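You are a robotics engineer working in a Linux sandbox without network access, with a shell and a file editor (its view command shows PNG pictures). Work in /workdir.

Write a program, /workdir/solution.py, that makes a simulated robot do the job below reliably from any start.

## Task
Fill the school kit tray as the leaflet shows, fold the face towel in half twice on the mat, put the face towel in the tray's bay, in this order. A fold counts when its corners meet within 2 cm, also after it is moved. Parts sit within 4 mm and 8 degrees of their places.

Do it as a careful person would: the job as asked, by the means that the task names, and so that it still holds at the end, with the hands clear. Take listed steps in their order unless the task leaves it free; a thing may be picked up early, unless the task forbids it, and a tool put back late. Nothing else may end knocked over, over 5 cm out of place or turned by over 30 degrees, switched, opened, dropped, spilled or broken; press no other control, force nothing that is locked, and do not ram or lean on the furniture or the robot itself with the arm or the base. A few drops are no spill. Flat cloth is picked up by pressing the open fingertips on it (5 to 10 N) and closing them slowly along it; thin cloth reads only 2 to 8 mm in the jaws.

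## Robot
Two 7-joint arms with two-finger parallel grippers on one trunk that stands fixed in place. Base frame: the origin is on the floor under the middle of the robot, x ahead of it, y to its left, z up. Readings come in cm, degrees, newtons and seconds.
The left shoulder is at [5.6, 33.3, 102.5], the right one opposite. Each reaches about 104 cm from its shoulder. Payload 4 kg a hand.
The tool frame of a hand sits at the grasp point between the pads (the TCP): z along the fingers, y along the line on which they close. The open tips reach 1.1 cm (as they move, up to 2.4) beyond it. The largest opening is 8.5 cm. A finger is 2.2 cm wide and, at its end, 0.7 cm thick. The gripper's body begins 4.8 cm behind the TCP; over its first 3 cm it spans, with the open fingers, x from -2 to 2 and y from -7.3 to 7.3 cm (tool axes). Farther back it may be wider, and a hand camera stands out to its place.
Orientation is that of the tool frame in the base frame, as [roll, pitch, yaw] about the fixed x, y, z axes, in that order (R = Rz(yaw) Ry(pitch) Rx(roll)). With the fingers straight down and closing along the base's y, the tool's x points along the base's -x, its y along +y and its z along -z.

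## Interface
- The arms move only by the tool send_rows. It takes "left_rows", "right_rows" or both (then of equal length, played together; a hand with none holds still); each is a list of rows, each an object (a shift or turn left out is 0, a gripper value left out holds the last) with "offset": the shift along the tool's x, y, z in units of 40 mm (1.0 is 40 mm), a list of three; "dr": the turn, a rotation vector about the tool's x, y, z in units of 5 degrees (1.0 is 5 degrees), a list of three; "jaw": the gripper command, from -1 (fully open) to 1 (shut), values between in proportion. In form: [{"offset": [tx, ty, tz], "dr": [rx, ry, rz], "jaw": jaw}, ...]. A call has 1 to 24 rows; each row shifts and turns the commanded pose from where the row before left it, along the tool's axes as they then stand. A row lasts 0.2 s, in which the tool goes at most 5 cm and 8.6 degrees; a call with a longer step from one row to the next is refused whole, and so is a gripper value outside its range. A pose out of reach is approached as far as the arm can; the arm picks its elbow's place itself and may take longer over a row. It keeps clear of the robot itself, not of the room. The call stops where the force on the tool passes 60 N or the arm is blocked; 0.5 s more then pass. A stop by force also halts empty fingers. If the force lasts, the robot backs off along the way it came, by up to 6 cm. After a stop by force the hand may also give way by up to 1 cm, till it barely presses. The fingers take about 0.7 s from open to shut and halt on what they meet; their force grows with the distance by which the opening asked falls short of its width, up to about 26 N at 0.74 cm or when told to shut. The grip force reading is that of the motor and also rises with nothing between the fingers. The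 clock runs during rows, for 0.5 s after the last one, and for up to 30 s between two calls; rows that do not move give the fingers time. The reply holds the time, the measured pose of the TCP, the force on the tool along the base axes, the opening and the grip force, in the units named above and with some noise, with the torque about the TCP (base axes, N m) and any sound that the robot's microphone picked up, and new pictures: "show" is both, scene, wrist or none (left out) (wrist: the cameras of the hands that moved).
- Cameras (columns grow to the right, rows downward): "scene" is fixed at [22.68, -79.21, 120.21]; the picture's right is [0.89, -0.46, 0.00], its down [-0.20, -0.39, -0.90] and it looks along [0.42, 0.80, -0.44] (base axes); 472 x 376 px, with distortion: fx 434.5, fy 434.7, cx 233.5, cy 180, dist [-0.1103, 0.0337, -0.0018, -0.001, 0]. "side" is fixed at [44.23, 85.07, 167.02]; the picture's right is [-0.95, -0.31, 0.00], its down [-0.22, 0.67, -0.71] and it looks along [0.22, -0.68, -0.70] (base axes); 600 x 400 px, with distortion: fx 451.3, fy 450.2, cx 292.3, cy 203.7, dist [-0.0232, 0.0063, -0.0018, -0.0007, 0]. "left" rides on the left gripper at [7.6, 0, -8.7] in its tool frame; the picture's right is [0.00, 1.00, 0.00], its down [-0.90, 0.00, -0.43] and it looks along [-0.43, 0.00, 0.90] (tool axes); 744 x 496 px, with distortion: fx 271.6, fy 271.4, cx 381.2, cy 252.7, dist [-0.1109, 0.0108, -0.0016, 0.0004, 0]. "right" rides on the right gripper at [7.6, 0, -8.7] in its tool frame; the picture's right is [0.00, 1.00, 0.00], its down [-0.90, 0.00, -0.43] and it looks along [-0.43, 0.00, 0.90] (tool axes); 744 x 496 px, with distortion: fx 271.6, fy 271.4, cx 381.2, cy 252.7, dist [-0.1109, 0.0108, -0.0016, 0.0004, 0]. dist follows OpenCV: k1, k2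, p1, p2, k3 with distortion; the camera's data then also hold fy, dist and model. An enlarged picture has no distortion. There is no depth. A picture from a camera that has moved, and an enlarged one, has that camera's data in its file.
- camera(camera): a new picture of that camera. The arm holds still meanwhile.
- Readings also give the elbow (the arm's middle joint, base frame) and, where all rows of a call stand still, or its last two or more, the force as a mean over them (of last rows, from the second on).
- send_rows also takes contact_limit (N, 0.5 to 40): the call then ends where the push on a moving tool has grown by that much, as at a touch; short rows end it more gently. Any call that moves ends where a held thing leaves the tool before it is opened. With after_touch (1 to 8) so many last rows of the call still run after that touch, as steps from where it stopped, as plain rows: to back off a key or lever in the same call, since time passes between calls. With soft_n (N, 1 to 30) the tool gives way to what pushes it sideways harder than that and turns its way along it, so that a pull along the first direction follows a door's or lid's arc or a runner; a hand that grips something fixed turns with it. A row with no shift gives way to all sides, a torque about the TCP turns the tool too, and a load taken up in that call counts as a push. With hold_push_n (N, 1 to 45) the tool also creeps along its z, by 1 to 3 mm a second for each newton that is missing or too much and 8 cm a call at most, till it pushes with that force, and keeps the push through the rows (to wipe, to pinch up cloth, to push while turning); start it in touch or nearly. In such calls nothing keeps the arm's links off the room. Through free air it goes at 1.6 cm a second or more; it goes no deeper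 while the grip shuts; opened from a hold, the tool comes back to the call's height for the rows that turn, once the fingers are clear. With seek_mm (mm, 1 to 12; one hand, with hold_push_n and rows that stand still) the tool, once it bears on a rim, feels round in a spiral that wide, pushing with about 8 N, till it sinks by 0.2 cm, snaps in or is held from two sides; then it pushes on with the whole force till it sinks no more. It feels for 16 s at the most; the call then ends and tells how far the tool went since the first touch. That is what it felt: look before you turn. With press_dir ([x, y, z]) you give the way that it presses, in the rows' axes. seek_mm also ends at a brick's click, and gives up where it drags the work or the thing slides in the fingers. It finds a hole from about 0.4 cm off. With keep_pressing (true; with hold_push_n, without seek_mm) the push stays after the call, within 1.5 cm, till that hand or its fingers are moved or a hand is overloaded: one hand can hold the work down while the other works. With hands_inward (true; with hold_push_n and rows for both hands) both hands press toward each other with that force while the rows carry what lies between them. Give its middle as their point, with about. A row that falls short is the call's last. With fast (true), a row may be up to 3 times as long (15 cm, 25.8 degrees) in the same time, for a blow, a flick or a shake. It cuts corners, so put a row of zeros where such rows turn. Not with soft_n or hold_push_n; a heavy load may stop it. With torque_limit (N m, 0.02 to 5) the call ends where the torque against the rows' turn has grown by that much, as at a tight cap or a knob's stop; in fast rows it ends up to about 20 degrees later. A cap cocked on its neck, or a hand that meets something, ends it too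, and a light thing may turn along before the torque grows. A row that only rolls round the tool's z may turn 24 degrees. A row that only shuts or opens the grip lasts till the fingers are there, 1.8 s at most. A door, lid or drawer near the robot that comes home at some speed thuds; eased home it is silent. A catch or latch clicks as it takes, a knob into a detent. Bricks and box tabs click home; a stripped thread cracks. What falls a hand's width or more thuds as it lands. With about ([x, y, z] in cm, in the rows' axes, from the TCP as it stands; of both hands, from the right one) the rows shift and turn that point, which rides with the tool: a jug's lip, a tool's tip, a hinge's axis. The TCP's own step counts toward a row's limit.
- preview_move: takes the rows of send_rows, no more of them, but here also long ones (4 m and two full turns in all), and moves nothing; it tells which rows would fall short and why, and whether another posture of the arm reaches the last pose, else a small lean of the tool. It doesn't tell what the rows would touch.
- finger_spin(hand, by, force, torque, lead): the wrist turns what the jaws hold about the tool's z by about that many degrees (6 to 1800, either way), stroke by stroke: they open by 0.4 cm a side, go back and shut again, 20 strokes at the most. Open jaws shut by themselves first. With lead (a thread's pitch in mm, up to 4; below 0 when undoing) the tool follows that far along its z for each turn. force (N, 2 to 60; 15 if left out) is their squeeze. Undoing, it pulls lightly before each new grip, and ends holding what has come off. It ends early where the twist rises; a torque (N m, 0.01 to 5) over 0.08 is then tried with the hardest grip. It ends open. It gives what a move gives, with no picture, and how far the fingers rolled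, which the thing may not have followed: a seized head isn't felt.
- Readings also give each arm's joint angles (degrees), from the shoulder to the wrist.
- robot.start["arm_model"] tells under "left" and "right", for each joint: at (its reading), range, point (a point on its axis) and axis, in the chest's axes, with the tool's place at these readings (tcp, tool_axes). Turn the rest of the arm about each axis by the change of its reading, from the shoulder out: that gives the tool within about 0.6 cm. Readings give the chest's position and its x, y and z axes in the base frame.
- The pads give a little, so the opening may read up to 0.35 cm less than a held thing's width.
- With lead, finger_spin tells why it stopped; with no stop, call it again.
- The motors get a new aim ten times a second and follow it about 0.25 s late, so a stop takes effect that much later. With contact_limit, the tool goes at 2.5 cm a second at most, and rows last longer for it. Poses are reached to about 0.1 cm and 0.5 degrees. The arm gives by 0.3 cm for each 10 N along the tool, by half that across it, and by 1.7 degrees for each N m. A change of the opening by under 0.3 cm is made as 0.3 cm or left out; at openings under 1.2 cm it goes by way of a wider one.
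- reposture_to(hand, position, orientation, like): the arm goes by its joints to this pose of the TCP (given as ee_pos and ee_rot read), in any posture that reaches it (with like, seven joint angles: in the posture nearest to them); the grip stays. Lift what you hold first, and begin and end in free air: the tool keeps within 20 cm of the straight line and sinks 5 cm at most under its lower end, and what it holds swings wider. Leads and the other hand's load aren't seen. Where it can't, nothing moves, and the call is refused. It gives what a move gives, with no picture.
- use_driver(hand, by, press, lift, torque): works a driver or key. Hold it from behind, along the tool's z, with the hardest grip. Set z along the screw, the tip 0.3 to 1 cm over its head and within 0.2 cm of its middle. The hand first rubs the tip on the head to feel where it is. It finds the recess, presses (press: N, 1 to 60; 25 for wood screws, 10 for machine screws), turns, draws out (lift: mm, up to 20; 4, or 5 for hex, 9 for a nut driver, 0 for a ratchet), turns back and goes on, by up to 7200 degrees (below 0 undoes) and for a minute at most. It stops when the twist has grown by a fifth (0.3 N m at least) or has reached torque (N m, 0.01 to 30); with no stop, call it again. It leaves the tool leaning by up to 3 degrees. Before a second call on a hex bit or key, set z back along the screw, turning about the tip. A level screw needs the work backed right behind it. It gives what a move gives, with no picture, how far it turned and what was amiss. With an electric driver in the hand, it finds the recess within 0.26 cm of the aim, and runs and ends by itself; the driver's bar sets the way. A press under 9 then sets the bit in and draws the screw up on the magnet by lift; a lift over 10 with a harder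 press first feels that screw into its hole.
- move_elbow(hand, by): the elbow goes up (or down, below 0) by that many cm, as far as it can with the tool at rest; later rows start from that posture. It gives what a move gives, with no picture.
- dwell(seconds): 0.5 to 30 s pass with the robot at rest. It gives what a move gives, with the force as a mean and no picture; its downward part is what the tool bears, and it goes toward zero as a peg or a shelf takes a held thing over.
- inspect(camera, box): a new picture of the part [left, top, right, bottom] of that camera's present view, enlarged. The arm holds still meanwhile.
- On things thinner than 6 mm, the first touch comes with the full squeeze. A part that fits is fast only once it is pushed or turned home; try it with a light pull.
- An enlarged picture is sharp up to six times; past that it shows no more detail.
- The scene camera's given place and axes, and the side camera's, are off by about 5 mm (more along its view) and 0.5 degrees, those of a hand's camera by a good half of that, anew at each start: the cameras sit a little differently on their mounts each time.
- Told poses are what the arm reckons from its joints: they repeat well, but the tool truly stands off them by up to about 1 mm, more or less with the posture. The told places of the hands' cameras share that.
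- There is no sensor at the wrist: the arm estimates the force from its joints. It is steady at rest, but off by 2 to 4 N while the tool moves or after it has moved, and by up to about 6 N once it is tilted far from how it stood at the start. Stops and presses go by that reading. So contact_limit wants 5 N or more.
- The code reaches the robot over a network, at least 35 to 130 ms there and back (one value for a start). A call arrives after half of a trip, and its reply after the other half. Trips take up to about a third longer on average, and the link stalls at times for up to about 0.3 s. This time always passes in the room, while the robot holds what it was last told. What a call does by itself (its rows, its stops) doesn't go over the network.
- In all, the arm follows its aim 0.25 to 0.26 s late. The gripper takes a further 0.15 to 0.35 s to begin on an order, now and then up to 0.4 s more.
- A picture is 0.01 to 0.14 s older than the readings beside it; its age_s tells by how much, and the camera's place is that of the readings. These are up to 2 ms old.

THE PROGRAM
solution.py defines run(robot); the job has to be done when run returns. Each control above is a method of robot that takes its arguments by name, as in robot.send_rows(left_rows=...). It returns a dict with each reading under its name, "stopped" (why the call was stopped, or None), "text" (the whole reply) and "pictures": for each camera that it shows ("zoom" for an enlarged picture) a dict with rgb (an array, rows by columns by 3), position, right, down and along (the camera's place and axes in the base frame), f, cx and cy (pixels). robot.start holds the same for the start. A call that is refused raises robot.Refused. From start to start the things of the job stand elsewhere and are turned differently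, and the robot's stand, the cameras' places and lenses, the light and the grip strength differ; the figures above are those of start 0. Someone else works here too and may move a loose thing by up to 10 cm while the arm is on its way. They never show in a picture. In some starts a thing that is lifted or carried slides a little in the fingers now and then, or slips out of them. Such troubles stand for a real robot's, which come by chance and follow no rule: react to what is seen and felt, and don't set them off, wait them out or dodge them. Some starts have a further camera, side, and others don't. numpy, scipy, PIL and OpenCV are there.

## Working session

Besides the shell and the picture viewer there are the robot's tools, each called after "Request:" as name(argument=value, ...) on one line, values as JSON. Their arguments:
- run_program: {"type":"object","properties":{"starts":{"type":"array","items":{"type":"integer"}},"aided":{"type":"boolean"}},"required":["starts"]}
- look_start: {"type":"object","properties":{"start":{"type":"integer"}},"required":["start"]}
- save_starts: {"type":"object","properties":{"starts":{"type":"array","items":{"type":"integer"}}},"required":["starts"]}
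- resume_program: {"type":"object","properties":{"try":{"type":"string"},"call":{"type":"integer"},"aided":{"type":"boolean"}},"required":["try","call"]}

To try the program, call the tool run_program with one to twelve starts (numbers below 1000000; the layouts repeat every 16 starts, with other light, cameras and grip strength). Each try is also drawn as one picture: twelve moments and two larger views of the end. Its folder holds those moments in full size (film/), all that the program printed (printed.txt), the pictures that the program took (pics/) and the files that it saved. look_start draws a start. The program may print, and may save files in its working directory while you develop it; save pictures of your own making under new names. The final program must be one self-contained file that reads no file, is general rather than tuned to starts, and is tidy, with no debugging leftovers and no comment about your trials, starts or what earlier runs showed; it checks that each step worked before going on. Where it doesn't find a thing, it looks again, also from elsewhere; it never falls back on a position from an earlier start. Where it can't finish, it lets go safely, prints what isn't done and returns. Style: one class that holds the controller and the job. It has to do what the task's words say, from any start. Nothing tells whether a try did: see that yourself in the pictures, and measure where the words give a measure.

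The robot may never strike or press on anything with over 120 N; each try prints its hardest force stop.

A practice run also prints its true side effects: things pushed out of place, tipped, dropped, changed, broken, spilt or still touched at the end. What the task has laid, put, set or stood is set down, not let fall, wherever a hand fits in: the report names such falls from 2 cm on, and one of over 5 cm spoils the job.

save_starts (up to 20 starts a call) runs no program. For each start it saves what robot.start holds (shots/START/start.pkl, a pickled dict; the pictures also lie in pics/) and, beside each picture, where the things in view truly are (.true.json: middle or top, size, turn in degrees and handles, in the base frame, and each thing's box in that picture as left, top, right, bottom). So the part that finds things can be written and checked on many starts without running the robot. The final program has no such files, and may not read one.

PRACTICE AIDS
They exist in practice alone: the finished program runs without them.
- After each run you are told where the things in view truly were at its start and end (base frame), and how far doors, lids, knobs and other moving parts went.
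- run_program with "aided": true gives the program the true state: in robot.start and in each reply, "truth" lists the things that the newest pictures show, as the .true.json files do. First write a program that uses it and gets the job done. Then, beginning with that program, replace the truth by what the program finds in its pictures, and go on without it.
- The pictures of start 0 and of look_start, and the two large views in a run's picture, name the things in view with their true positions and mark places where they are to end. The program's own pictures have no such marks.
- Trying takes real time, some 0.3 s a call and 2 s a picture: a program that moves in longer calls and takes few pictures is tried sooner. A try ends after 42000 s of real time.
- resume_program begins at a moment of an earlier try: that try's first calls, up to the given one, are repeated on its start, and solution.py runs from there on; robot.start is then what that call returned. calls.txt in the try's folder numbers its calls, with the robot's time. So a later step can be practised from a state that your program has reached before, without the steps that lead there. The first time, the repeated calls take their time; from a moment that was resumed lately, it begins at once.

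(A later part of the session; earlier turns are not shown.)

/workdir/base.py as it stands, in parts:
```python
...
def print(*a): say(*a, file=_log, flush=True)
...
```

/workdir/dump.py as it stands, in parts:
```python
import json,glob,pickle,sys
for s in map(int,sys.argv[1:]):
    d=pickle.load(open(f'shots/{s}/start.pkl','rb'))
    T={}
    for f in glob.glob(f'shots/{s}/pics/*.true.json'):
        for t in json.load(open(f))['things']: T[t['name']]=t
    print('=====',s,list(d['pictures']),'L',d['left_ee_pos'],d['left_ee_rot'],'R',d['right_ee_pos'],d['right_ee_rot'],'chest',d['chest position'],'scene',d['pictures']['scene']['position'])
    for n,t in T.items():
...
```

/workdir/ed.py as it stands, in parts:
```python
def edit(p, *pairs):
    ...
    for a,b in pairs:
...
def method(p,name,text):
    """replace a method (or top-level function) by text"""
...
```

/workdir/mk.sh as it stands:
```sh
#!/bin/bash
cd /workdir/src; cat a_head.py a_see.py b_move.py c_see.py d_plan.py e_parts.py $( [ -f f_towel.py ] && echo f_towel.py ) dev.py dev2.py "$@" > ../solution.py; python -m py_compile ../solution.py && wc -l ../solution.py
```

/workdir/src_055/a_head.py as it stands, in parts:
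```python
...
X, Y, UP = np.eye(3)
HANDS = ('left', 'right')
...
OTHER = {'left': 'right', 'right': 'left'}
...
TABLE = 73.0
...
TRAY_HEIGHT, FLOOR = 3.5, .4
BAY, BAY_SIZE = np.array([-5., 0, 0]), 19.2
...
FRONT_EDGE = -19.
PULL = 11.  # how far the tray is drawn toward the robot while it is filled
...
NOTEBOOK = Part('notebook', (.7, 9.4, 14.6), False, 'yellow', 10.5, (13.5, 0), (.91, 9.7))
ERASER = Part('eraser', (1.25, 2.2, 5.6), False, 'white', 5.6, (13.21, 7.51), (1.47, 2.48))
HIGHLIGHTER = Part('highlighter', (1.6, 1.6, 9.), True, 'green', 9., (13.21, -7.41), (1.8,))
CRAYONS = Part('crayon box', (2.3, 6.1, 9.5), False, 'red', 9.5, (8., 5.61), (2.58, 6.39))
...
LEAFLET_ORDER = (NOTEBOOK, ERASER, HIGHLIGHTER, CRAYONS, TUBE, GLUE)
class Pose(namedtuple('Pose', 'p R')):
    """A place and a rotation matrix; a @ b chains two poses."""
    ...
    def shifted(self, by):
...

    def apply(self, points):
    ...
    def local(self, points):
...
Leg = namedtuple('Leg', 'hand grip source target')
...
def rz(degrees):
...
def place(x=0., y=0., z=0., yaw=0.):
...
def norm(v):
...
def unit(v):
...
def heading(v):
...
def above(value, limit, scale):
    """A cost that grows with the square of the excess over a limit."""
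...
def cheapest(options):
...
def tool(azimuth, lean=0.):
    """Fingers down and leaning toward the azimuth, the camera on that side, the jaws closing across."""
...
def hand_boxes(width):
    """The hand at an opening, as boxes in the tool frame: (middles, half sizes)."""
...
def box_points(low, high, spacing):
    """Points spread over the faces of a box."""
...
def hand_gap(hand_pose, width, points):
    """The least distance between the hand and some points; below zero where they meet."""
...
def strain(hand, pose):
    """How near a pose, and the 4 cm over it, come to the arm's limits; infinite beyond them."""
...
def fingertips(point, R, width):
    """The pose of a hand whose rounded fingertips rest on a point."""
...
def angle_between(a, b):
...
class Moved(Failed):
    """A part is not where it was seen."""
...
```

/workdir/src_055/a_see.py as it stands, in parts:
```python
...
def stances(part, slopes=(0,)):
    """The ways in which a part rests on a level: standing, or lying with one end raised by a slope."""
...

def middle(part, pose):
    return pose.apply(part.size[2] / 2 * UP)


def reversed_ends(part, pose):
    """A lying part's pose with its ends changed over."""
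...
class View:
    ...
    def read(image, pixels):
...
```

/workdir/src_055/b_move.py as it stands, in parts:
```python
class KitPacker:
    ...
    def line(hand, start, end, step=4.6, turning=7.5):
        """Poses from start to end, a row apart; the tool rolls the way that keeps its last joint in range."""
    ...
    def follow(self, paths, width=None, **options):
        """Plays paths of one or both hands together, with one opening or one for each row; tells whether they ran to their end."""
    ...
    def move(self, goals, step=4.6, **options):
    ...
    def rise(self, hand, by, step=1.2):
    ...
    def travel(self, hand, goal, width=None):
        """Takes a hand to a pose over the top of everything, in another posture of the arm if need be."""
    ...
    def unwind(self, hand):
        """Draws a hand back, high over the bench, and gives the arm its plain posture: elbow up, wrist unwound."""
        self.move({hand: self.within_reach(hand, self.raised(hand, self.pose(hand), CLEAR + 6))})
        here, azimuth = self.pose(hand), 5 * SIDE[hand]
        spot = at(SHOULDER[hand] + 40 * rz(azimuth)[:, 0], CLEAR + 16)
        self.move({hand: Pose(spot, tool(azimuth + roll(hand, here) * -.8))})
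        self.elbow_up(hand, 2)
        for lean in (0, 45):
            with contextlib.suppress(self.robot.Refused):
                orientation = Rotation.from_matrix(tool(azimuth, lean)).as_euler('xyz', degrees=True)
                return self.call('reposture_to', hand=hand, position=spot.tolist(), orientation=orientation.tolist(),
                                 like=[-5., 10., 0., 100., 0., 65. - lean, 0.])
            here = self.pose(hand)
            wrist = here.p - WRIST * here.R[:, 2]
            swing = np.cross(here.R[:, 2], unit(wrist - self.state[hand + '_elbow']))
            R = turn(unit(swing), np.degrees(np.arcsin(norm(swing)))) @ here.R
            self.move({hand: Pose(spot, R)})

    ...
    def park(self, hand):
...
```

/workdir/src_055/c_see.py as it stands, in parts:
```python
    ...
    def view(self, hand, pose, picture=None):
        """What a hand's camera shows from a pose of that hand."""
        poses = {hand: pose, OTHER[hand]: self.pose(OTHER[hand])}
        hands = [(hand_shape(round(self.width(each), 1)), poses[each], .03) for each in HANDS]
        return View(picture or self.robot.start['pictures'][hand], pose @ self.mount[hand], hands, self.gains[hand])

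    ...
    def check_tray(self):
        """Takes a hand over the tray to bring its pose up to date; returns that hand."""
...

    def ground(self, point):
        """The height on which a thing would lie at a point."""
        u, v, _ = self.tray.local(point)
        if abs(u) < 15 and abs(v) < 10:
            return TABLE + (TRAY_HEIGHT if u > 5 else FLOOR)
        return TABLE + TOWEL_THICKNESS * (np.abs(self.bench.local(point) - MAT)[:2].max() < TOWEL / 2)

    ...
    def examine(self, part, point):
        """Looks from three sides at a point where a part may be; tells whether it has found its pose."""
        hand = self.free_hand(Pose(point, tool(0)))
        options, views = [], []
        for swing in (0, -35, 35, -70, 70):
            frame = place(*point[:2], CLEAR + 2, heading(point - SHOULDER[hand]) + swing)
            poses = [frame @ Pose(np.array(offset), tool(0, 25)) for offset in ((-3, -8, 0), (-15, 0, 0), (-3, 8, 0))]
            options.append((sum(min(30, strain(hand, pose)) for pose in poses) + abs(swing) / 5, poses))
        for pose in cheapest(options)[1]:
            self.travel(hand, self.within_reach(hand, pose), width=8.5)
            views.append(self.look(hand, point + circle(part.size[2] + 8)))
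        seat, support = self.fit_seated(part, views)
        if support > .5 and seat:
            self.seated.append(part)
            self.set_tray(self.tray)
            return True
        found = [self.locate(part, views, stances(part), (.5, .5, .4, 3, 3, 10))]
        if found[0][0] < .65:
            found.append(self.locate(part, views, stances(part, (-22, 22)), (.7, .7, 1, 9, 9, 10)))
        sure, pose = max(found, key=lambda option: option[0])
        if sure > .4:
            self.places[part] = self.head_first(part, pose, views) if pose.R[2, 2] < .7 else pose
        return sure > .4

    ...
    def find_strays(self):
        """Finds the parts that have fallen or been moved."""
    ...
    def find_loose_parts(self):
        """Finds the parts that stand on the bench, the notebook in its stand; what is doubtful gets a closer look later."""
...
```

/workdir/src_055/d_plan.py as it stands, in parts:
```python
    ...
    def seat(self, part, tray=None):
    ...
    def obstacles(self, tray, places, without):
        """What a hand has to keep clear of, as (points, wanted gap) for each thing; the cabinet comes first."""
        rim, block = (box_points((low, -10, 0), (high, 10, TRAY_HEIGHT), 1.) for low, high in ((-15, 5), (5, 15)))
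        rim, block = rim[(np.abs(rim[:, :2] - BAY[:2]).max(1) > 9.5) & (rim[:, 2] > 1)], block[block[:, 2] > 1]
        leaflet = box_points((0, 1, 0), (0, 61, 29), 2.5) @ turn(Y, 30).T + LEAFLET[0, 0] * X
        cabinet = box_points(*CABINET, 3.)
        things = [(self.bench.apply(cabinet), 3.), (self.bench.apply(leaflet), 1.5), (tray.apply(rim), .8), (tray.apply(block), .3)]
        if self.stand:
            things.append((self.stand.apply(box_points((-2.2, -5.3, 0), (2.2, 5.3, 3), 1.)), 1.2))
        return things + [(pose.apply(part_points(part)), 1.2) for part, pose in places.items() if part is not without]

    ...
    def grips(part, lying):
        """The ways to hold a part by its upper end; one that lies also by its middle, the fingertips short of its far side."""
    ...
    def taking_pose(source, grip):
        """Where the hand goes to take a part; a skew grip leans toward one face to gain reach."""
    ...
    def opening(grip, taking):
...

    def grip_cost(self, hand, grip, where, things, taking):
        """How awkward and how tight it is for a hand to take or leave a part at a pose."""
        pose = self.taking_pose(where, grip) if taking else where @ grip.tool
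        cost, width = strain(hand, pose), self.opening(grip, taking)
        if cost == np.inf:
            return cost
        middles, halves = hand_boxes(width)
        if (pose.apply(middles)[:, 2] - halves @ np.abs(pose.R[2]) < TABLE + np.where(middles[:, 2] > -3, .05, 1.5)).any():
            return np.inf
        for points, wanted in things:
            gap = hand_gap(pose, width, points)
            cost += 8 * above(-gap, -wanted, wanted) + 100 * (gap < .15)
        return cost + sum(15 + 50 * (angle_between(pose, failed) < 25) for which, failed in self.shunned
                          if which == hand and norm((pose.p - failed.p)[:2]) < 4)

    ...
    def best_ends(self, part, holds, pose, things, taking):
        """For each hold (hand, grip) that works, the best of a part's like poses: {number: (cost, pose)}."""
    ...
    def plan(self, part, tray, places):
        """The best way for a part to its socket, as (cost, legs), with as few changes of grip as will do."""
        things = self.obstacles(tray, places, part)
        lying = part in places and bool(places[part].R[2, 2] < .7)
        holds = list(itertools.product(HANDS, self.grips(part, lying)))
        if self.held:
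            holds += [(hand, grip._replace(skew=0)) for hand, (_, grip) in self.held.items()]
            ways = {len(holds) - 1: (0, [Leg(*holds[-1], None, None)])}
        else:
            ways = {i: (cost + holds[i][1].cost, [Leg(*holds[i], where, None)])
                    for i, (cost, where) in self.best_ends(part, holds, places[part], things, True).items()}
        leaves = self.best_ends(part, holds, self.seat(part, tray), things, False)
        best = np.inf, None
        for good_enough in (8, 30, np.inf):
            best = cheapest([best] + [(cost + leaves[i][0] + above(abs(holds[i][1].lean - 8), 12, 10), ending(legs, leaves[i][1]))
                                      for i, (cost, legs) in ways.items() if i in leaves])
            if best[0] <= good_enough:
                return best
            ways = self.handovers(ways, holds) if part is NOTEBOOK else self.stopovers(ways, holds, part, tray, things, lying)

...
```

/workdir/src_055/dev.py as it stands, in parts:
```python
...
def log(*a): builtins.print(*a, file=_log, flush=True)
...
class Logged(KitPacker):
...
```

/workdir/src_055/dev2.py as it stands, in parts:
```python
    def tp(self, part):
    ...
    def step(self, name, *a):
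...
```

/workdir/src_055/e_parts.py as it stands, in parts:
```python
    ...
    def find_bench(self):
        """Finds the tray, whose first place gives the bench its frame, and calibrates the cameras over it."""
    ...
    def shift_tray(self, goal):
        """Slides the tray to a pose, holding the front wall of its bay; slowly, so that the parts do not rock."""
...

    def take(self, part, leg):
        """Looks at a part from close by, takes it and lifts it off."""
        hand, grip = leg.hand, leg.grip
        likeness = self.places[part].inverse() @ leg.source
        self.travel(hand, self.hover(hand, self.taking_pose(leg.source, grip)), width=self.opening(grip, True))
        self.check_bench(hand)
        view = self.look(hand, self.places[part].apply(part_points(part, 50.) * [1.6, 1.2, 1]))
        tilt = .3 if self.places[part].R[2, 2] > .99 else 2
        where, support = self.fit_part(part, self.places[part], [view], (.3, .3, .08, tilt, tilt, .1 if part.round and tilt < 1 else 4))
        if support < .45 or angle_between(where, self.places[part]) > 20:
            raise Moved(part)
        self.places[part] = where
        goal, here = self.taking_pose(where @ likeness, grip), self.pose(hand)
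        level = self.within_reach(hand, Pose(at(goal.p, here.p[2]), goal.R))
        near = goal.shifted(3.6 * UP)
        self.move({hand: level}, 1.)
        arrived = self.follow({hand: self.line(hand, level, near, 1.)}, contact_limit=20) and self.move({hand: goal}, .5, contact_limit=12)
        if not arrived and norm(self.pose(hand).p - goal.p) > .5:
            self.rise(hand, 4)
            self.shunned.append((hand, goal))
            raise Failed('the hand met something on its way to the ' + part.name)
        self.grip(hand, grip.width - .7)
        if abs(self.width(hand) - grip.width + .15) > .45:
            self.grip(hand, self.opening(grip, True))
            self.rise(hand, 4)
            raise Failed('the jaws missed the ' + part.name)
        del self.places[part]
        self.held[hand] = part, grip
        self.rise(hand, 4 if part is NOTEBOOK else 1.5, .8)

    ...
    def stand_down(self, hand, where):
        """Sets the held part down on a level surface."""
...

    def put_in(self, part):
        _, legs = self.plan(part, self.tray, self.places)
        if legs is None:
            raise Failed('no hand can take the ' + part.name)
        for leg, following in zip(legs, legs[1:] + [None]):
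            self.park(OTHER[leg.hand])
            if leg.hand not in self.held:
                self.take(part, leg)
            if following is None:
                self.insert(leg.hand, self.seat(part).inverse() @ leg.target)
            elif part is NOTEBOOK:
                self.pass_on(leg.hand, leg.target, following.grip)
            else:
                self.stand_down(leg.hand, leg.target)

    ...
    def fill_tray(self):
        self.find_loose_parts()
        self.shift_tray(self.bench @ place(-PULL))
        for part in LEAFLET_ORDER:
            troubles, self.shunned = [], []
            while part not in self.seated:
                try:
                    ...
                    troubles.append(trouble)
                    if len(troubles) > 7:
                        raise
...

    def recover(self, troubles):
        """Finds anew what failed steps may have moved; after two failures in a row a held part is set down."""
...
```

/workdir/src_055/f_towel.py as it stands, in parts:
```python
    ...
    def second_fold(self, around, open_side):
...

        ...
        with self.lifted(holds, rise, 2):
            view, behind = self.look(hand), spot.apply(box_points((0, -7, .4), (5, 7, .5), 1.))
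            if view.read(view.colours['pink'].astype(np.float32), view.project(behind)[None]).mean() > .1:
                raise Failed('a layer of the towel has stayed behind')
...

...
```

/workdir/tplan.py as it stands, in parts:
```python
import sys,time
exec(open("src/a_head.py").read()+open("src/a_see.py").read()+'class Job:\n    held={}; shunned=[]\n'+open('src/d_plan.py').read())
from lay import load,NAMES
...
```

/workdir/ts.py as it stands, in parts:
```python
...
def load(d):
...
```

View /workdir/v/m.png

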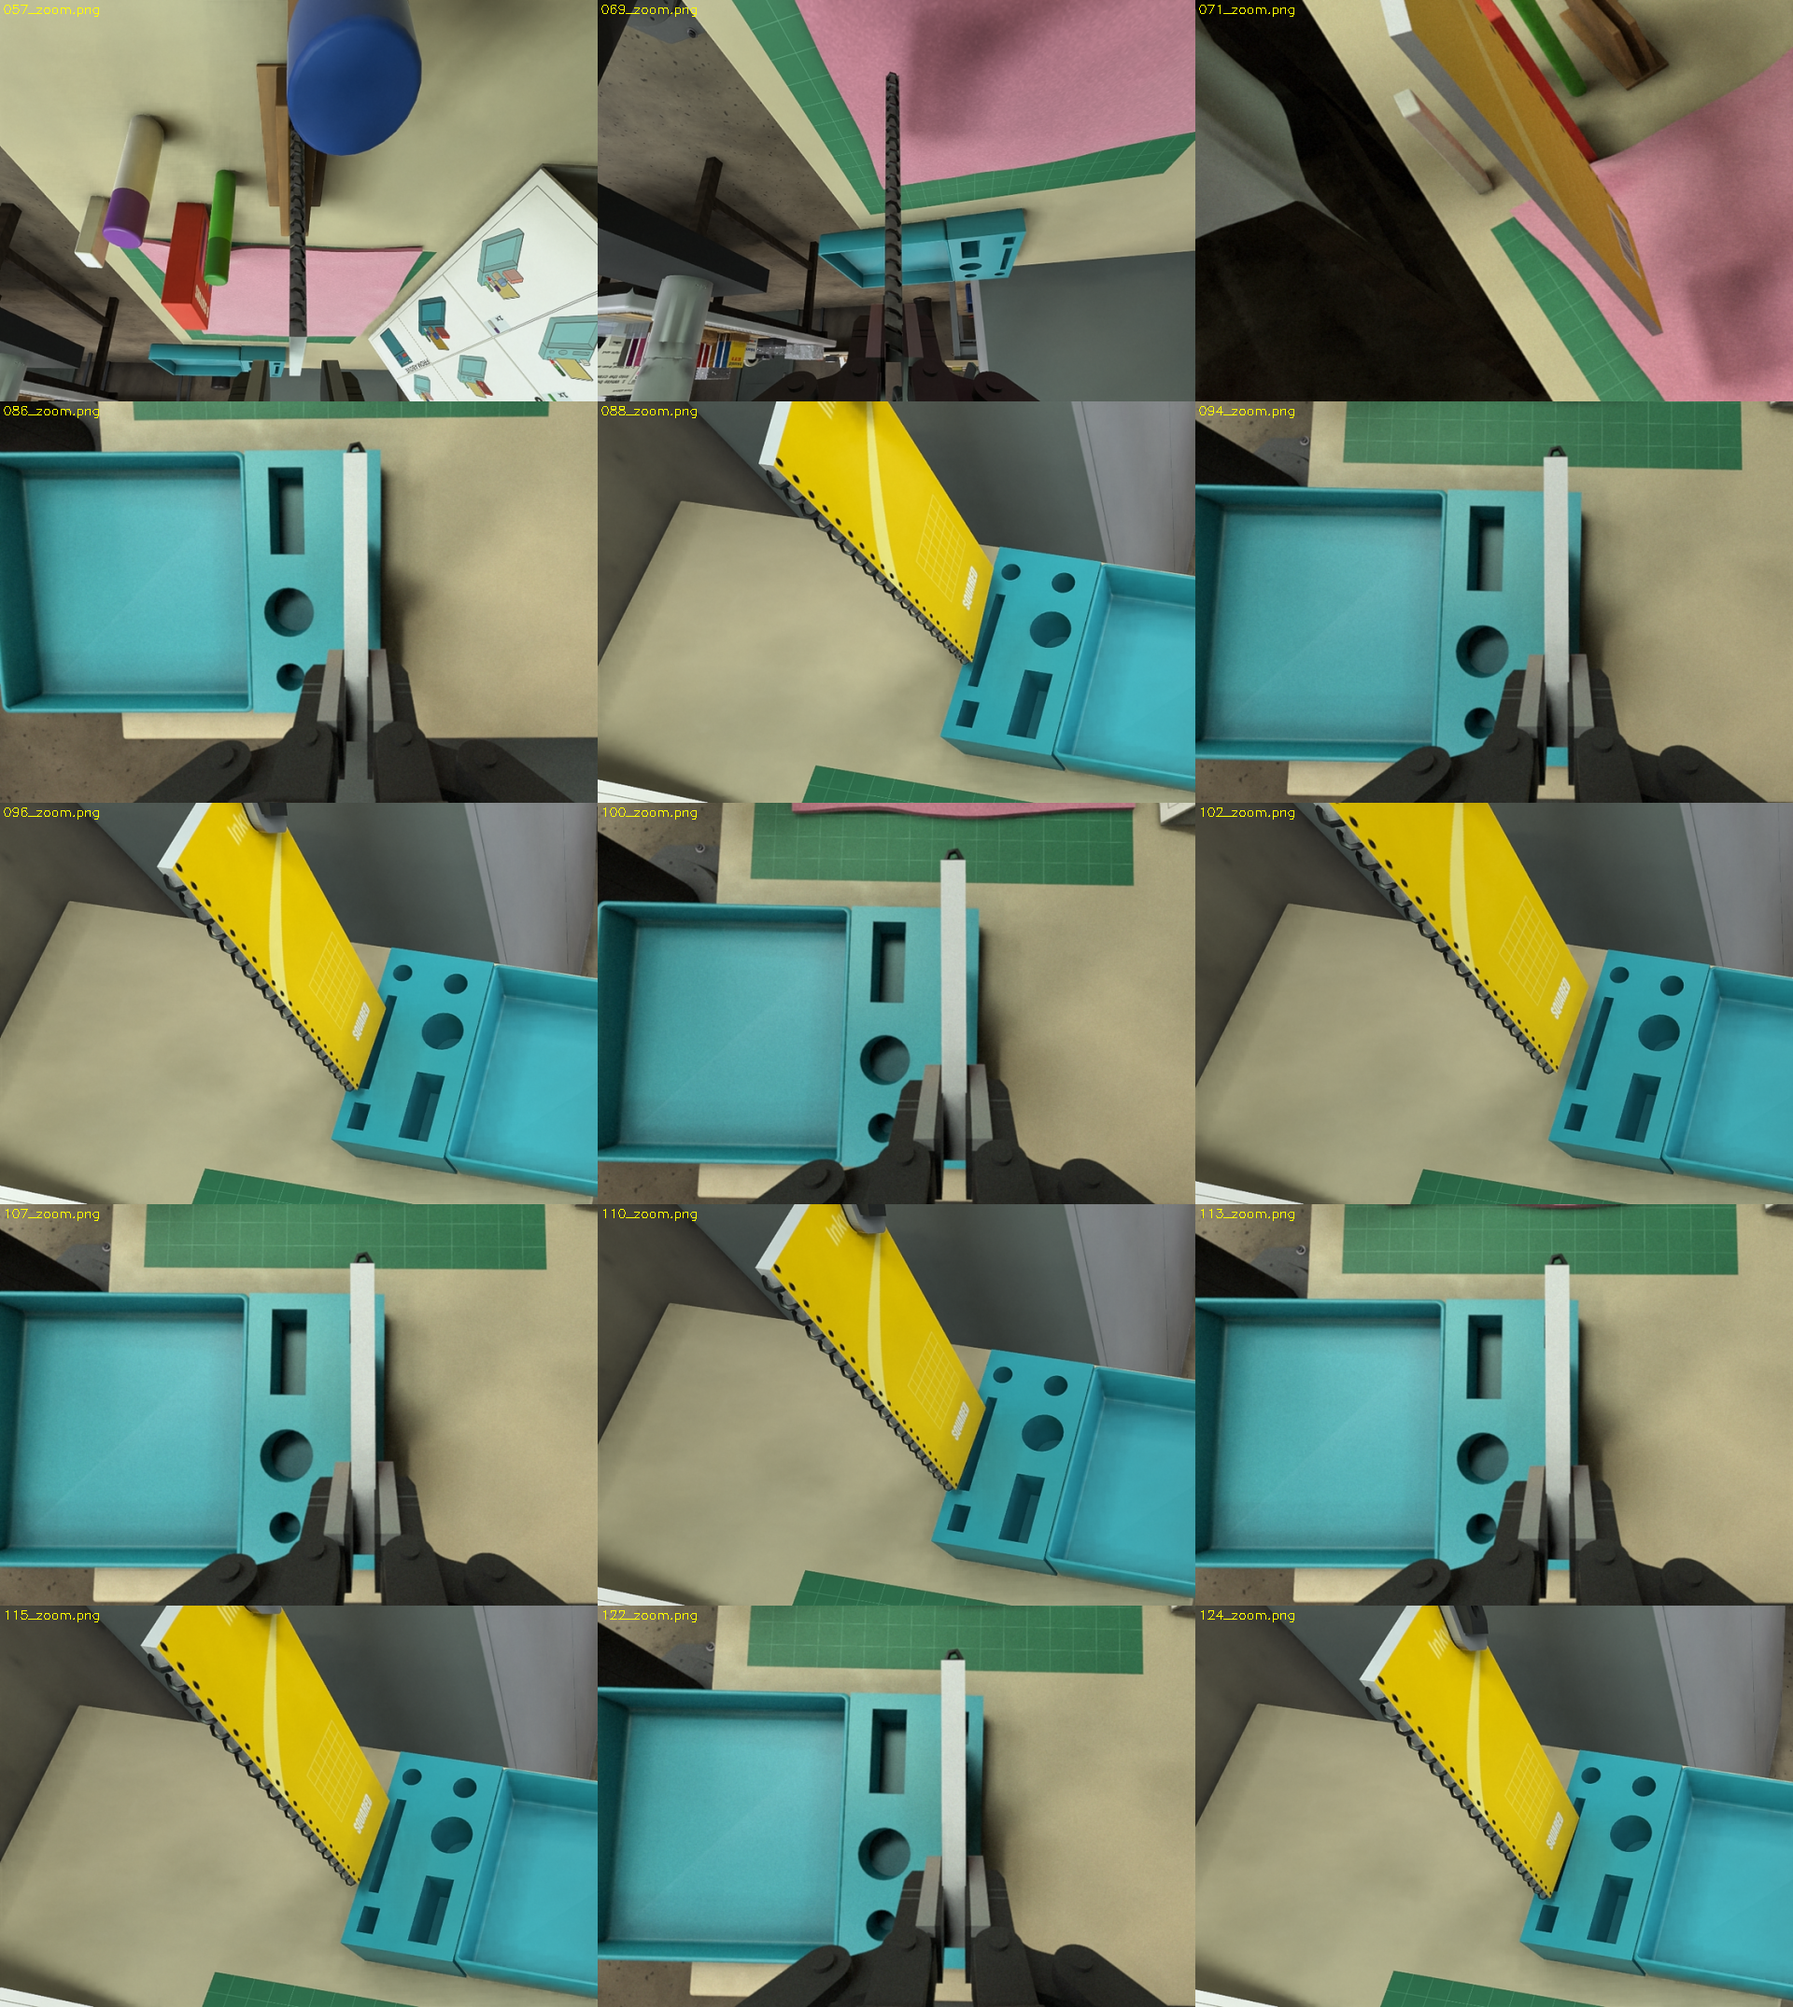

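```bash
cd /workdir; python - <<'E'
from ed import *
edit('f_towel.py',("spot.apply(box_points((0, -7, .4), (5, 7, .5), 1.))","spot.apply(box_points((-1, -7, .4), (1.5, 7, .5), 1.))"),(".mean() > .1:",".mean() > .2:"))
edit('e_parts.py',("""    def put_in(self, part):
        _, legs = self.plan(part, self.tray, self.places)
""",'''    def nudge(self, part):
        """Swings an end of a lying part out into open ground, with a slanting push of the shut fingers on that end."""
        things, options = np.vstack([points for points, _ in self.obstacles(self.tray, self.places, part)]), []
        for end, side in itertools.product((self.places[part], reversed_ends(part, self.places[part])), (-1, 1)):
            frame = place(*end.p[:2], self.ground(end.p) + .3, heading(end.R[:, 2]))
            stops = frame.apply([(-2.3, .8 * side, 0), (-1, .8 * side, 0), (3, 4.8 * side, 0)])
            room = min(8, norm(things[:, :2] - stops[-1, :2]).min(), self.bench.local(stops[-1])[0] - FRONT_EDGE + 20 * self.in_bay(end.p))
            for hand, azimuth, lean in itertools.product(HANDS, range(0, 360, 45), (0, 15, 30)):
                path = [fingertips(stop, frame.R @ tool(azimuth, lean), 0) for stop in stops]
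                gap = min(hand_gap(pose, 0, things) for pose in path)
                cost = sum(strain(hand, pose) for pose in path) / 3 + above(-gap, -1, .3) + azimuth % 90 / 15 + lean / 15 - 3 * room
                options += [(cost, (hand, path))] * int(gap > 0 and cost < np.inf)
        if options:
            hand, path = cheapest(options)[1]
            self.park(OTHER[hand])
            self.travel(hand, path[0].shifted(5 * UP), width=0)
            if self.move({hand: path[0]}, contact_limit=10):
                self.follow({hand: self.line(hand, *path[:2], .5) + self.line(hand, *path[1:], .5)}, contact_limit=12)
            self.rise(hand, 5)
            raise Moved(part)

    def put_in(self, part):
        _, legs = self.plan(part, self.tray, self.places)
        if not self.held and part is not NOTEBOOK and self.places[part].R[2, 2] < .7 and not (legs and self.has_room(part, legs[0])):
            self.nudge(part)
'''),("len(troubles) > 7","len(troubles) > 11"))
edit('d_plan.py',("""    def grip_cost(self""",'''    def has_room(self, part, leg):
        """Whether the open hand gets round a part without meeting anything."""
        pose, width = self.taking_pose(leg.source, leg.grip), self.opening(leg.grip, True)
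        return min(hand_gap(pose, width, points) for points, _ in self.obstacles(self.tray, self.places, part)) > .15

    def grip_cost(self'''))
edit('c_see.py',("""    def ground(self, point):""",'''    def in_bay(self, point):
        return np.abs(self.tray.local(point) - BAY)[:2].max() < BAY_SIZE / 2

    def ground(self, point):'''))
edit('dev2.py',("    def take(self, part, leg):","""    def nudge(self, part):
        self.step('nudge', part.name, self.tray.local(middle(part, self.places[part])), heading(self.places[part].R[:, 2] @ self.tray.R)); print('[nudge]', end=' '); super().nudge(part)
    def take(self, part, leg):"""))
E
cat > src/x15.py <<'E'
def stage(b, part, rnd):
    """practice: lay a part flush against a wall of the bay"""
    b.step('stage', part.name)
    things = b.obstacles(b.tray, b.places, part)
    holds = list(itertools.product(HANDS, b.grips(part, False)))
    takes = b.best_ends(part, holds, b.places[part], things, True)
    wall = rnd.choice([0, 90, 180, 270]); fall = wall + rnd.choice([-90, 90]); corner = rnd.choice([0, 1, 1, -1])
    bay = b.tray @ place(*BAY[:2], FLOOR); d = bay.R @ rz(fall)[:, 0]; n = bay.R @ rz(wall)[:, 0]
    foot = bay.p - d * min(5., part.size[2] / 2 + 1)
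    yaws = [fall + k for k in (0, 180)] if part is CRAYONS else [fall + k for k in range(0, 360, 90 if not part.round else 30)]
    c, (i, stop) = cheapest((c + b.grip_cost(*holds[i], stop, things, False), (i, stop)) for i, (c, _) in takes.items() for stop in [Pose(foot, bay.R @ rz(y)) for y in yaws])
    hand, grip = holds[i]; b.park(OTHER[hand]); b.take(part, Leg(hand, grip, takes[i][1], None)); b.stand_down(hand, stop); b.step('stage', part.name)
    def push(stops, along, width, step):
        c, (h, path) = cheapest((sum(strain(h, p) for p in path) + lean / 10, (h, path)) for h in HANDS for az in (0, 180) for lean in (0, 10, 20, 30)
                                for path in [[fingertips(s, tool(heading(along) + az, lean), width) for s in stops]])
        if c == np.inf: return
        b.park(OTHER[h]); b.travel(h, path[0].shifted(6 * UP), width=width); b.move({h: path[0]}, 1.5); b.move({h: path[1]}, step); b.move({h: b.pose(h).shifted(-.5 * unit(stops[1] - stops[0]))}); b.rise(h, 6)
    top = foot + (part.size[2] - 1.5) * UP
    push([top - d * (part.size[0] / 2 + 2.5), top + d * 3.], n if rnd.random() < .5 else d, 0, 1.)
    b.places.pop(part)
    def true():
        b.check_tray(); t = b.tp(part); log('STAGED', part.name, b.tray.local(t[0]), t[1:]); return t[0]
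    c = true(); bay = b.tray @ place(*BAY[:2], FLOOR)
    half = part.size[1] / 2 if part.round or c[2] - TABLE - FLOOR < (part.size[0] + part.size[1]) / 4 else part.size[0] / 2
    on = bay.p + d * np.clip((c - bay.p) @ d, -2, 2) + .3 * UP
    if (c - bay.p) @ n > -4:
        push([on + n * max(-7.5, (c - bay.p) @ n - half - 4), on + n * (9.6 - 2 * half - 1.15)], n, 3. if part is ERASER else 4.5, .5)
    c = true(); bay = b.tray @ place(*BAY[:2], FLOOR)
    if corner:
        e = d * corner; on = bay.p + n * min(7.9, (c - bay.p) @ n) + .3 * UP
        if (c - bay.p) @ e - part.size[2] / 2 > -6:
            push([on + e * ((c - bay.p) @ e - part.size[2] / 2 - 2), on + e * (9.6 - part.size[2] - 1.2)], e, 0, .5)
        c = true()
    print('\n', part.name, np.round(b.tray.local(c) - BAY, 1), end=' ')
    b.astray[part] = c; b.places[part] = place(*c)
def run(robot):
    import traceback
    b = Logged(robot); key = int(abs(robot.start['pictures']['scene']['position'][0]) * 100)
    rnd = np.random.default_rng(key)
    try:
        b.find_bench()
        if key in PLAIN:
            b.fill_tray()
        else:
            b.find_loose_parts(); b.shift_tray(b.bench @ place(-PULL)); b.find_strays()
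            order = [LEAFLET_ORDER[1:][(key + k) % 5] for k in range(3)]
            for part in [NOTEBOOK] + sorted(order, key=LEAFLET_ORDER.index):
                if part is not NOTEBOOK: stage(b, part, rnd)
                troubles, b.shunned = [], []
                while part not in b.seated:
                    try:
                        b.recover(troubles)
                        if part not in b.seated: b.put_in(part)
                    except Failed as trouble:
                        troubles.append(trouble)
                        if len(troubles) > 8: raise
    except Exception as e:
        log(traceback.format_exc()); print('ERROR', repr(e))
    print('\nseated', len(b.seated), 'calls', b.n, 'real', round(time.time() - b.t0))
E
python - <<'E'
import json
k=[int(abs(json.load(open('/workdir/runs/056_start%d/pics/000_scene.json'%s))['position'][0])*100) for s in (351,358)]
open('/workdir/src/x15.py','a').write('PLAIN = %s\n'%k); print(k)
E
cat runs/056_start351/pics/000_scene.json | head -c 300; ./mk.sh x15.py; cat tplan.py | head -30
```

```text
[1650, 6200]
{"position": [16.5, -104.64, 141.62], "right": [0.9226, -0.3858, 0.0], "down": [-0.1855, -0.4436, -0.8768], "along": [0.3382, 0.8089, -0.4808], "f": 468.8, "cx": 233.5, "cy": 180.0, "fy": 469.0, "dist": [-0.1103, 0.0337, -0.0018, -0.001, 0], "model": "radial", "age_s": 0.054}2003 ../solution.py
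import sys,time
exec(open("src/a_head.py").read()+open("src/a_see.py").read()+'class Job:\n    held={}; shunned=[]\n'+open('src/d_plan.py').read())
from lay import load,NAMES
np.set_printoptions(precision=1,suppress=True)
pull=float(sys.argv[1])
for s in map(int,sys.argv[2:]):
    d,T=load(s); j=Job(); b=T["tray's bay"]; j.bench=place(*b['top'][:2],TABLE,b['yaw']+90)@place(5)
    j.tray=j.bench@place(-pull)
    places={p:place(*T[n]['centre'][:2],T[n]['foot_top_z'][0],T[n]['yaw']+90) for p,n in zip(LEAFLET_ORDER,NAMES)}
    j.stand=places[NOTEBOOK]; out=[];t0=time.time()
    for p in LEAFLET_ORDER:
        c,legs=j.plan(p,j.tray,places)
        out.append('%s %.0f '%(p.name[:2],c)+'+'.join('%s%d/%d%s'%(l.hand[0].upper(),l.grip.lean,heading((l.target@l.grip.tool).R[:,1])+90,('s%g'%l.grip.skew if l.grip.skew else '')+('_' if l.grip.cost-(l.grip.lean/40)**2-l.grip.width/3>1 and p is not NOTEBOOK else '')) for l in legs or [] if l)+('T' if legs and len(legs)>1 and legs[0].target.p[2]==TABLE else ''))
        places[p]=j.seat(p)
    print(s,' | '.join(out),'%.0fs'%(time.time()-t0),flush=True)
```

```bash
cd /workdir; cat > tnudge.py <<'E'
import sys,time
exec(''.join(open('src/%s.py'%n).read() for n in ('a_head','a_see','b_move','c_see','d_plan','e_parts')))
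from lay import load,NAMES
np.set_printoptions(precision=1,suppress=True)
class J(KitPacker):
    def __init__(s): s.held={}; s.shunned=[]
    def park(s,h): pass
    def travel(s,h,g,width=None): print(h,s.tray.local(g.p)-BAY,'az %d'%heading(g.R[:,0]@s.tray.R),end=' ')
    def move(s,*a,**k): return False
    def rise(s,*a): pass
for st in map(int,sys.argv[1:]):
    d,T=load(st); j=J(); b=T["tray's bay"]; j.bench=place(*b['top'][:2],TABLE,b['yaw']+90)@place(5); j.tray=j.bench@place(-PULL); j.stand=None
    for part in (HIGHLIGHTER,ERASER,CRAYONS):
      for wall in (0,90,180,270):
        j.places={NOTEBOOK:j.seat(NOTEBOOK)}
        j.places[part]=j.tray@place(*BAY[:2],FLOOR,wall)@place(9.6-part.size[1]/2,9.6-part.size[2],0,90)@stances(part)[1]
        t0=time.time(); c,legs=j.plan(part,j.tray,j.places); print(st,part.name,wall,'%.0f'%c,legs and j.has_room(part,legs[0]),'%.0fs'%(time.time()-t0),end=' ')
        try: j.nudge(part); print('none')
        except Moved: print('%.0fs'%(time.time()-t0))
E
python tnudge.py 6 0
```

```text
Traceback (most recent call last):
  File "/workdir/tnudge.py", line 3, in <module>
    from lay import load,NAMES
ImportError: cannot import name 'load' from 'lay' (/workdir/lay.py)
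```

```bash
cd /workdir; cat lay.py | head -20; ls shots | head -30 | tr '\n' ' '; ls shots/0 shots/0/pics 2>/dev/null
```

```text
import numpy as np
from scipy.spatial.transform import Rotation
def run(robot):
    S = dict(robot.start)
    def peek(tag):
        r = robot.inspect(camera='scene', box=[164, 119, 308, 249]); S.update(r)
        t = [t for t in r['truth'] if t['name'] == 'face towel']
        print(tag, t and t[0]['own_corners'], S['right_grip_width'], S['right_ee_pos']); return np.array(t[0]['own_corners'])
    def go(pts, step):
        out = {}; n = None
        for h, P in pts.items():
            P = np.array([S[h + '_ee_pos']] + list(P)); run = np.r_[0, np.cumsum(np.linalg.norm(np.diff(P, axis=0), axis=1))]
            n = n or int(run[-1] / step) + 1
            Q = np.stack([np.interp(np.linspace(0, run[-1], n + 1), run, c) for c in P.T], 1)
            R = Rotation.from_euler('xyz', S[h + '_ee_rot'], degrees=True).as_matrix()
            out[h + '_rows'] = [{'offset': (d @ R / 4).tolist()} for d in np.diff(Q, axis=0)]
        S.update(robot.send_rows(**out))
    up = np.array([0, 0, 1]); e = np.array([.997, -.074, 0])
    L, Rr = np.array([61.32, 8.54, 85.34]), np.array([59.29, -18.88, 85.35])
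    go({h: [p + (x - 9) * e + (z - 10) * up for x, z in RISE] for h, p in (('left', L), ('right', Rr))}, 1.8); C = peek('lifted')
0 1 10 101 11 117 12 13 133 14 149 15 165 181 2 21 3 37 4 5 53 6 69 7 8 85 9 shots/0:
pics
start.pkl

shots/0/pics:
000_left.json
000_left.png
000_left.true.json
000_right.json
000_right.png
000_right.true.json
000_scene.json
000_scene.png
000_scene.true.json
000_side.json
000_side.png
000_side.true.json
```

```bash
cd /workdir; python - <<'E'
s=open('tnudge.py').read().replace("from lay import load,NAMES","""import json,glob
def load(st):
    T={}
    for f in glob.glob('shots/%d/pics/*.true.json'%st):
        x=json.load(open(f)); x=x if isinstance(x,list) else x.get('things',x)
        for t in x: T[t['name']]=t
    return None,T""")
open('tnudge.py','w').write(s)
E
python tnudge.py 6 0
```

```text
6 highlighter 0 181 False 14s left [ 8.  -1.8  8.2] az -90 15s
6 highlighter 90 31 True 18s left [1.7 8.  8.1] az -90 19s
6 highlighter 180 29 True 8s left [-8.   1.7  8.1] az 0 8s
6 highlighter 270 38 True 17s right [-1.6 -8.   8.2] az 0 18s
6 eraser 0 201 False 5s left [7.7 1.7 8.1] az -90 8s
6 eraser 90 29 True 7s left [-1.7  7.7  8.1] az 0 8s
6 eraser 180 28 True 5s left [-7.7 -1.7  8.1] az -90 6s
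6 eraser 270 32 True 3s left [ 1.7 -7.8  8.2] az -90 5s
6 crayon box 0 194 False 15s left [ 5.7 -2.3  8.2] az -90 16s
6 crayon box 90 19 True 5s left [2.2 5.8 8.1] az -90 5s
6 crayon box 180 31 True 9s left [-5.8  2.2  8.1] az -90 9s
6 crayon box 270 35 True 13s left [-2.2 -5.8  8.2] az -90 15s
0 highlighter 0 168 False 14s right [ 8.  -1.7  8.1] az 89 15s
0 highlighter 90 18 True 8s right [1.7 8.  8.1] az 89 9s
0 highlighter 180 18 True 8s right [-8.   1.7  8.1] az 0 8s
0 highlighter 270 20 True 8s right [-1.7 -8.   8.1] az -90 10s
0 eraser 0 203 False 8s right [7.7 1.7 8.1] az 89 10s
0 eraser 90 31 True 5s right [-1.7  7.7  8.1] az 0 5s
0 eraser 180 31 True 6s right [-7.7 -1.7  8.1] az -90 8s
0 eraser 270 32 True 5s right [ 1.7 -7.7  8.1] az 0 6s
0 crayon box 0 193 False 18s right [ 5.8 -2.2  8.1] az 0 19s
0 crayon box 90 23 True 5s right [2.2 5.8 8.1] az 0 6s
0 crayon box 180 21 True 5s right [-5.7  2.2  8.1] az 0 6s
0 crayon box 270 32 True 10s right [-2.2 -5.7  8.1] az 0 11s
```

```bash
cd /workdir; python - <<'E'
from ed import *
method('d_plan.py','has_room','')
method('d_plan.py','grip_cost','''
    def tightness(self, hand, grip, where, things, taking):
        """How near a hand comes to other things, and to poses that have failed, as it takes or leaves a part at a pose."""
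        pose = self.taking_pose(where, grip) if taking else where @ grip.tool
        cost, widths = 0, (self.opening(grip, taking), grip.width)[:1 + lies(where)]
        middles, halves = hand_boxes(widths[0])
        if (pose.apply(middles)[:, 2] - halves @ np.abs(pose.R[2]) < TABLE + np.where(middles[:, 2] > -3, .05, 1.5)).any():
            return np.inf
        for points, wanted in things:
            gap = min(hand_gap(pose, width, points) for width in widths)
            cost += 8 * above(-gap, -wanted, wanted) + 100 * (gap < .15)
        return cost + sum(15 + 50 * (angle_between(pose, failed) < 25) for which, failed in self.shunned
                          if which == hand and norm((pose.p - failed.p)[:2]) < 4)

    def grip_cost(self, hand, grip, where, things, taking):
        """How awkward and how tight it is for a hand to take or leave a part at a pose."""
        cost = strain(hand, self.taking_pose(where, grip) if taking else where @ grip.tool)
        return cost if cost == np.inf else cost + self.tightness(hand, grip, where, things, taking)
''')
edit('d_plan.py',("""        rim, block = (box_points((low, -10, 0), (high, 10, TRAY_HEIGHT), 1.) for low, high in ((-15, 5), (5, 15)))
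        rim, block = rim[(np.abs(rim[:, :2] - BAY[:2]).max(1) > 9.5) & (rim[:, 2] > 1)], block[block[:, 2] > 1]
""","""        rim = BAY + np.vstack([box_points((-half, -half, 0), (half, half, TRAY_HEIGHT), 1.) for half in (BAY_SIZE / 2, 10)])
        block = box_points((5, -10, 0), (15, 10, TRAY_HEIGHT), 1.)
        rim, block = rim[(np.abs(rim[:, :2] - BAY[:2]).max(1) > 9.5) & (rim[:, 2] > 1)], block[block[:, 2] > 1]
"""),("lying = part in places and bool(places[part].R[2, 2] < .7)","lying = part in places and lies(places[part])"))
edit('a_see.py',("def middle(part, pose):",'''def lies(pose):
    return bool(pose.R[2, 2] < .7)


def middle(part, pose):'''))
edit('c_see.py',("if pose.R[2, 2] < .7 else pose","if lies(pose) else pose"))
edit('e_parts.py',("""        if not self.held and part is not NOTEBOOK and self.places[part].R[2, 2] < .7 and not (legs and self.has_room(part, legs[0])):
            self.nudge(part)
""","""        if not self.held and part is not NOTEBOOK and lies(self.places[part]):
            if legs is None or self.tightness(*legs[0][:3], self.obstacles(self.tray, self.places, part), True) > 14:
                self.nudge(part)
"""),("""            self.rise(hand, 5)
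            raise Moved(part)""","""            self.rise(hand, 5)
            self.shunned = []
            raise Moved(part)"""))
E
sed -i "s/legs and j.has_room(part,legs\[0\])/legs and '%.0f'%j.tightness(*legs[0][:3],j.obstacles(j.tray,j.places,part),True)/" tnudge.py; python tnudge.py 6; grep -n "def has_room" src/*.py; ./mk.sh x15.py
```

```text
6 highlighter 0 317 288 10s left [ 8.  -1.7  8.1] az 0 12s
6 highlighter 90 139 120 9s left [1.7 8.  8.1] az -90 10s
6 highlighter 180 138 113 8s left [-8.   1.7  8.1] az 0 9s
6 highlighter 270 153 113 10s right [-2.1 -8.   8.1] az 0 11s
6 eraser 0 315 299 3s left [7.7 1.7 8.1] az 0 4s
6 eraser 90 139 127 4s left [-1.7  7.7  8.1] az -90 5s
6 eraser 180 143 118 3s left [-7.7 -1.7  8.1] az 0 4s
6 eraser 270 149 118 3s right [ 1.3 -7.7  8.1] az 0 4s
6 crayon box 0 310 290 13s left [ 5.8 -2.2  8.2] az 0 14s
6 crayon box 90 133 118 13s left [2.2 5.8 8.1] az -90 14s
6 crayon box 180 147 118 8s left [-5.8  2.2  8.1] az -90 9s
6 crayon box 270 151 118 10s left [-2.2 -5.8  8.2] az -90 12s
2008 ../solution.py
```

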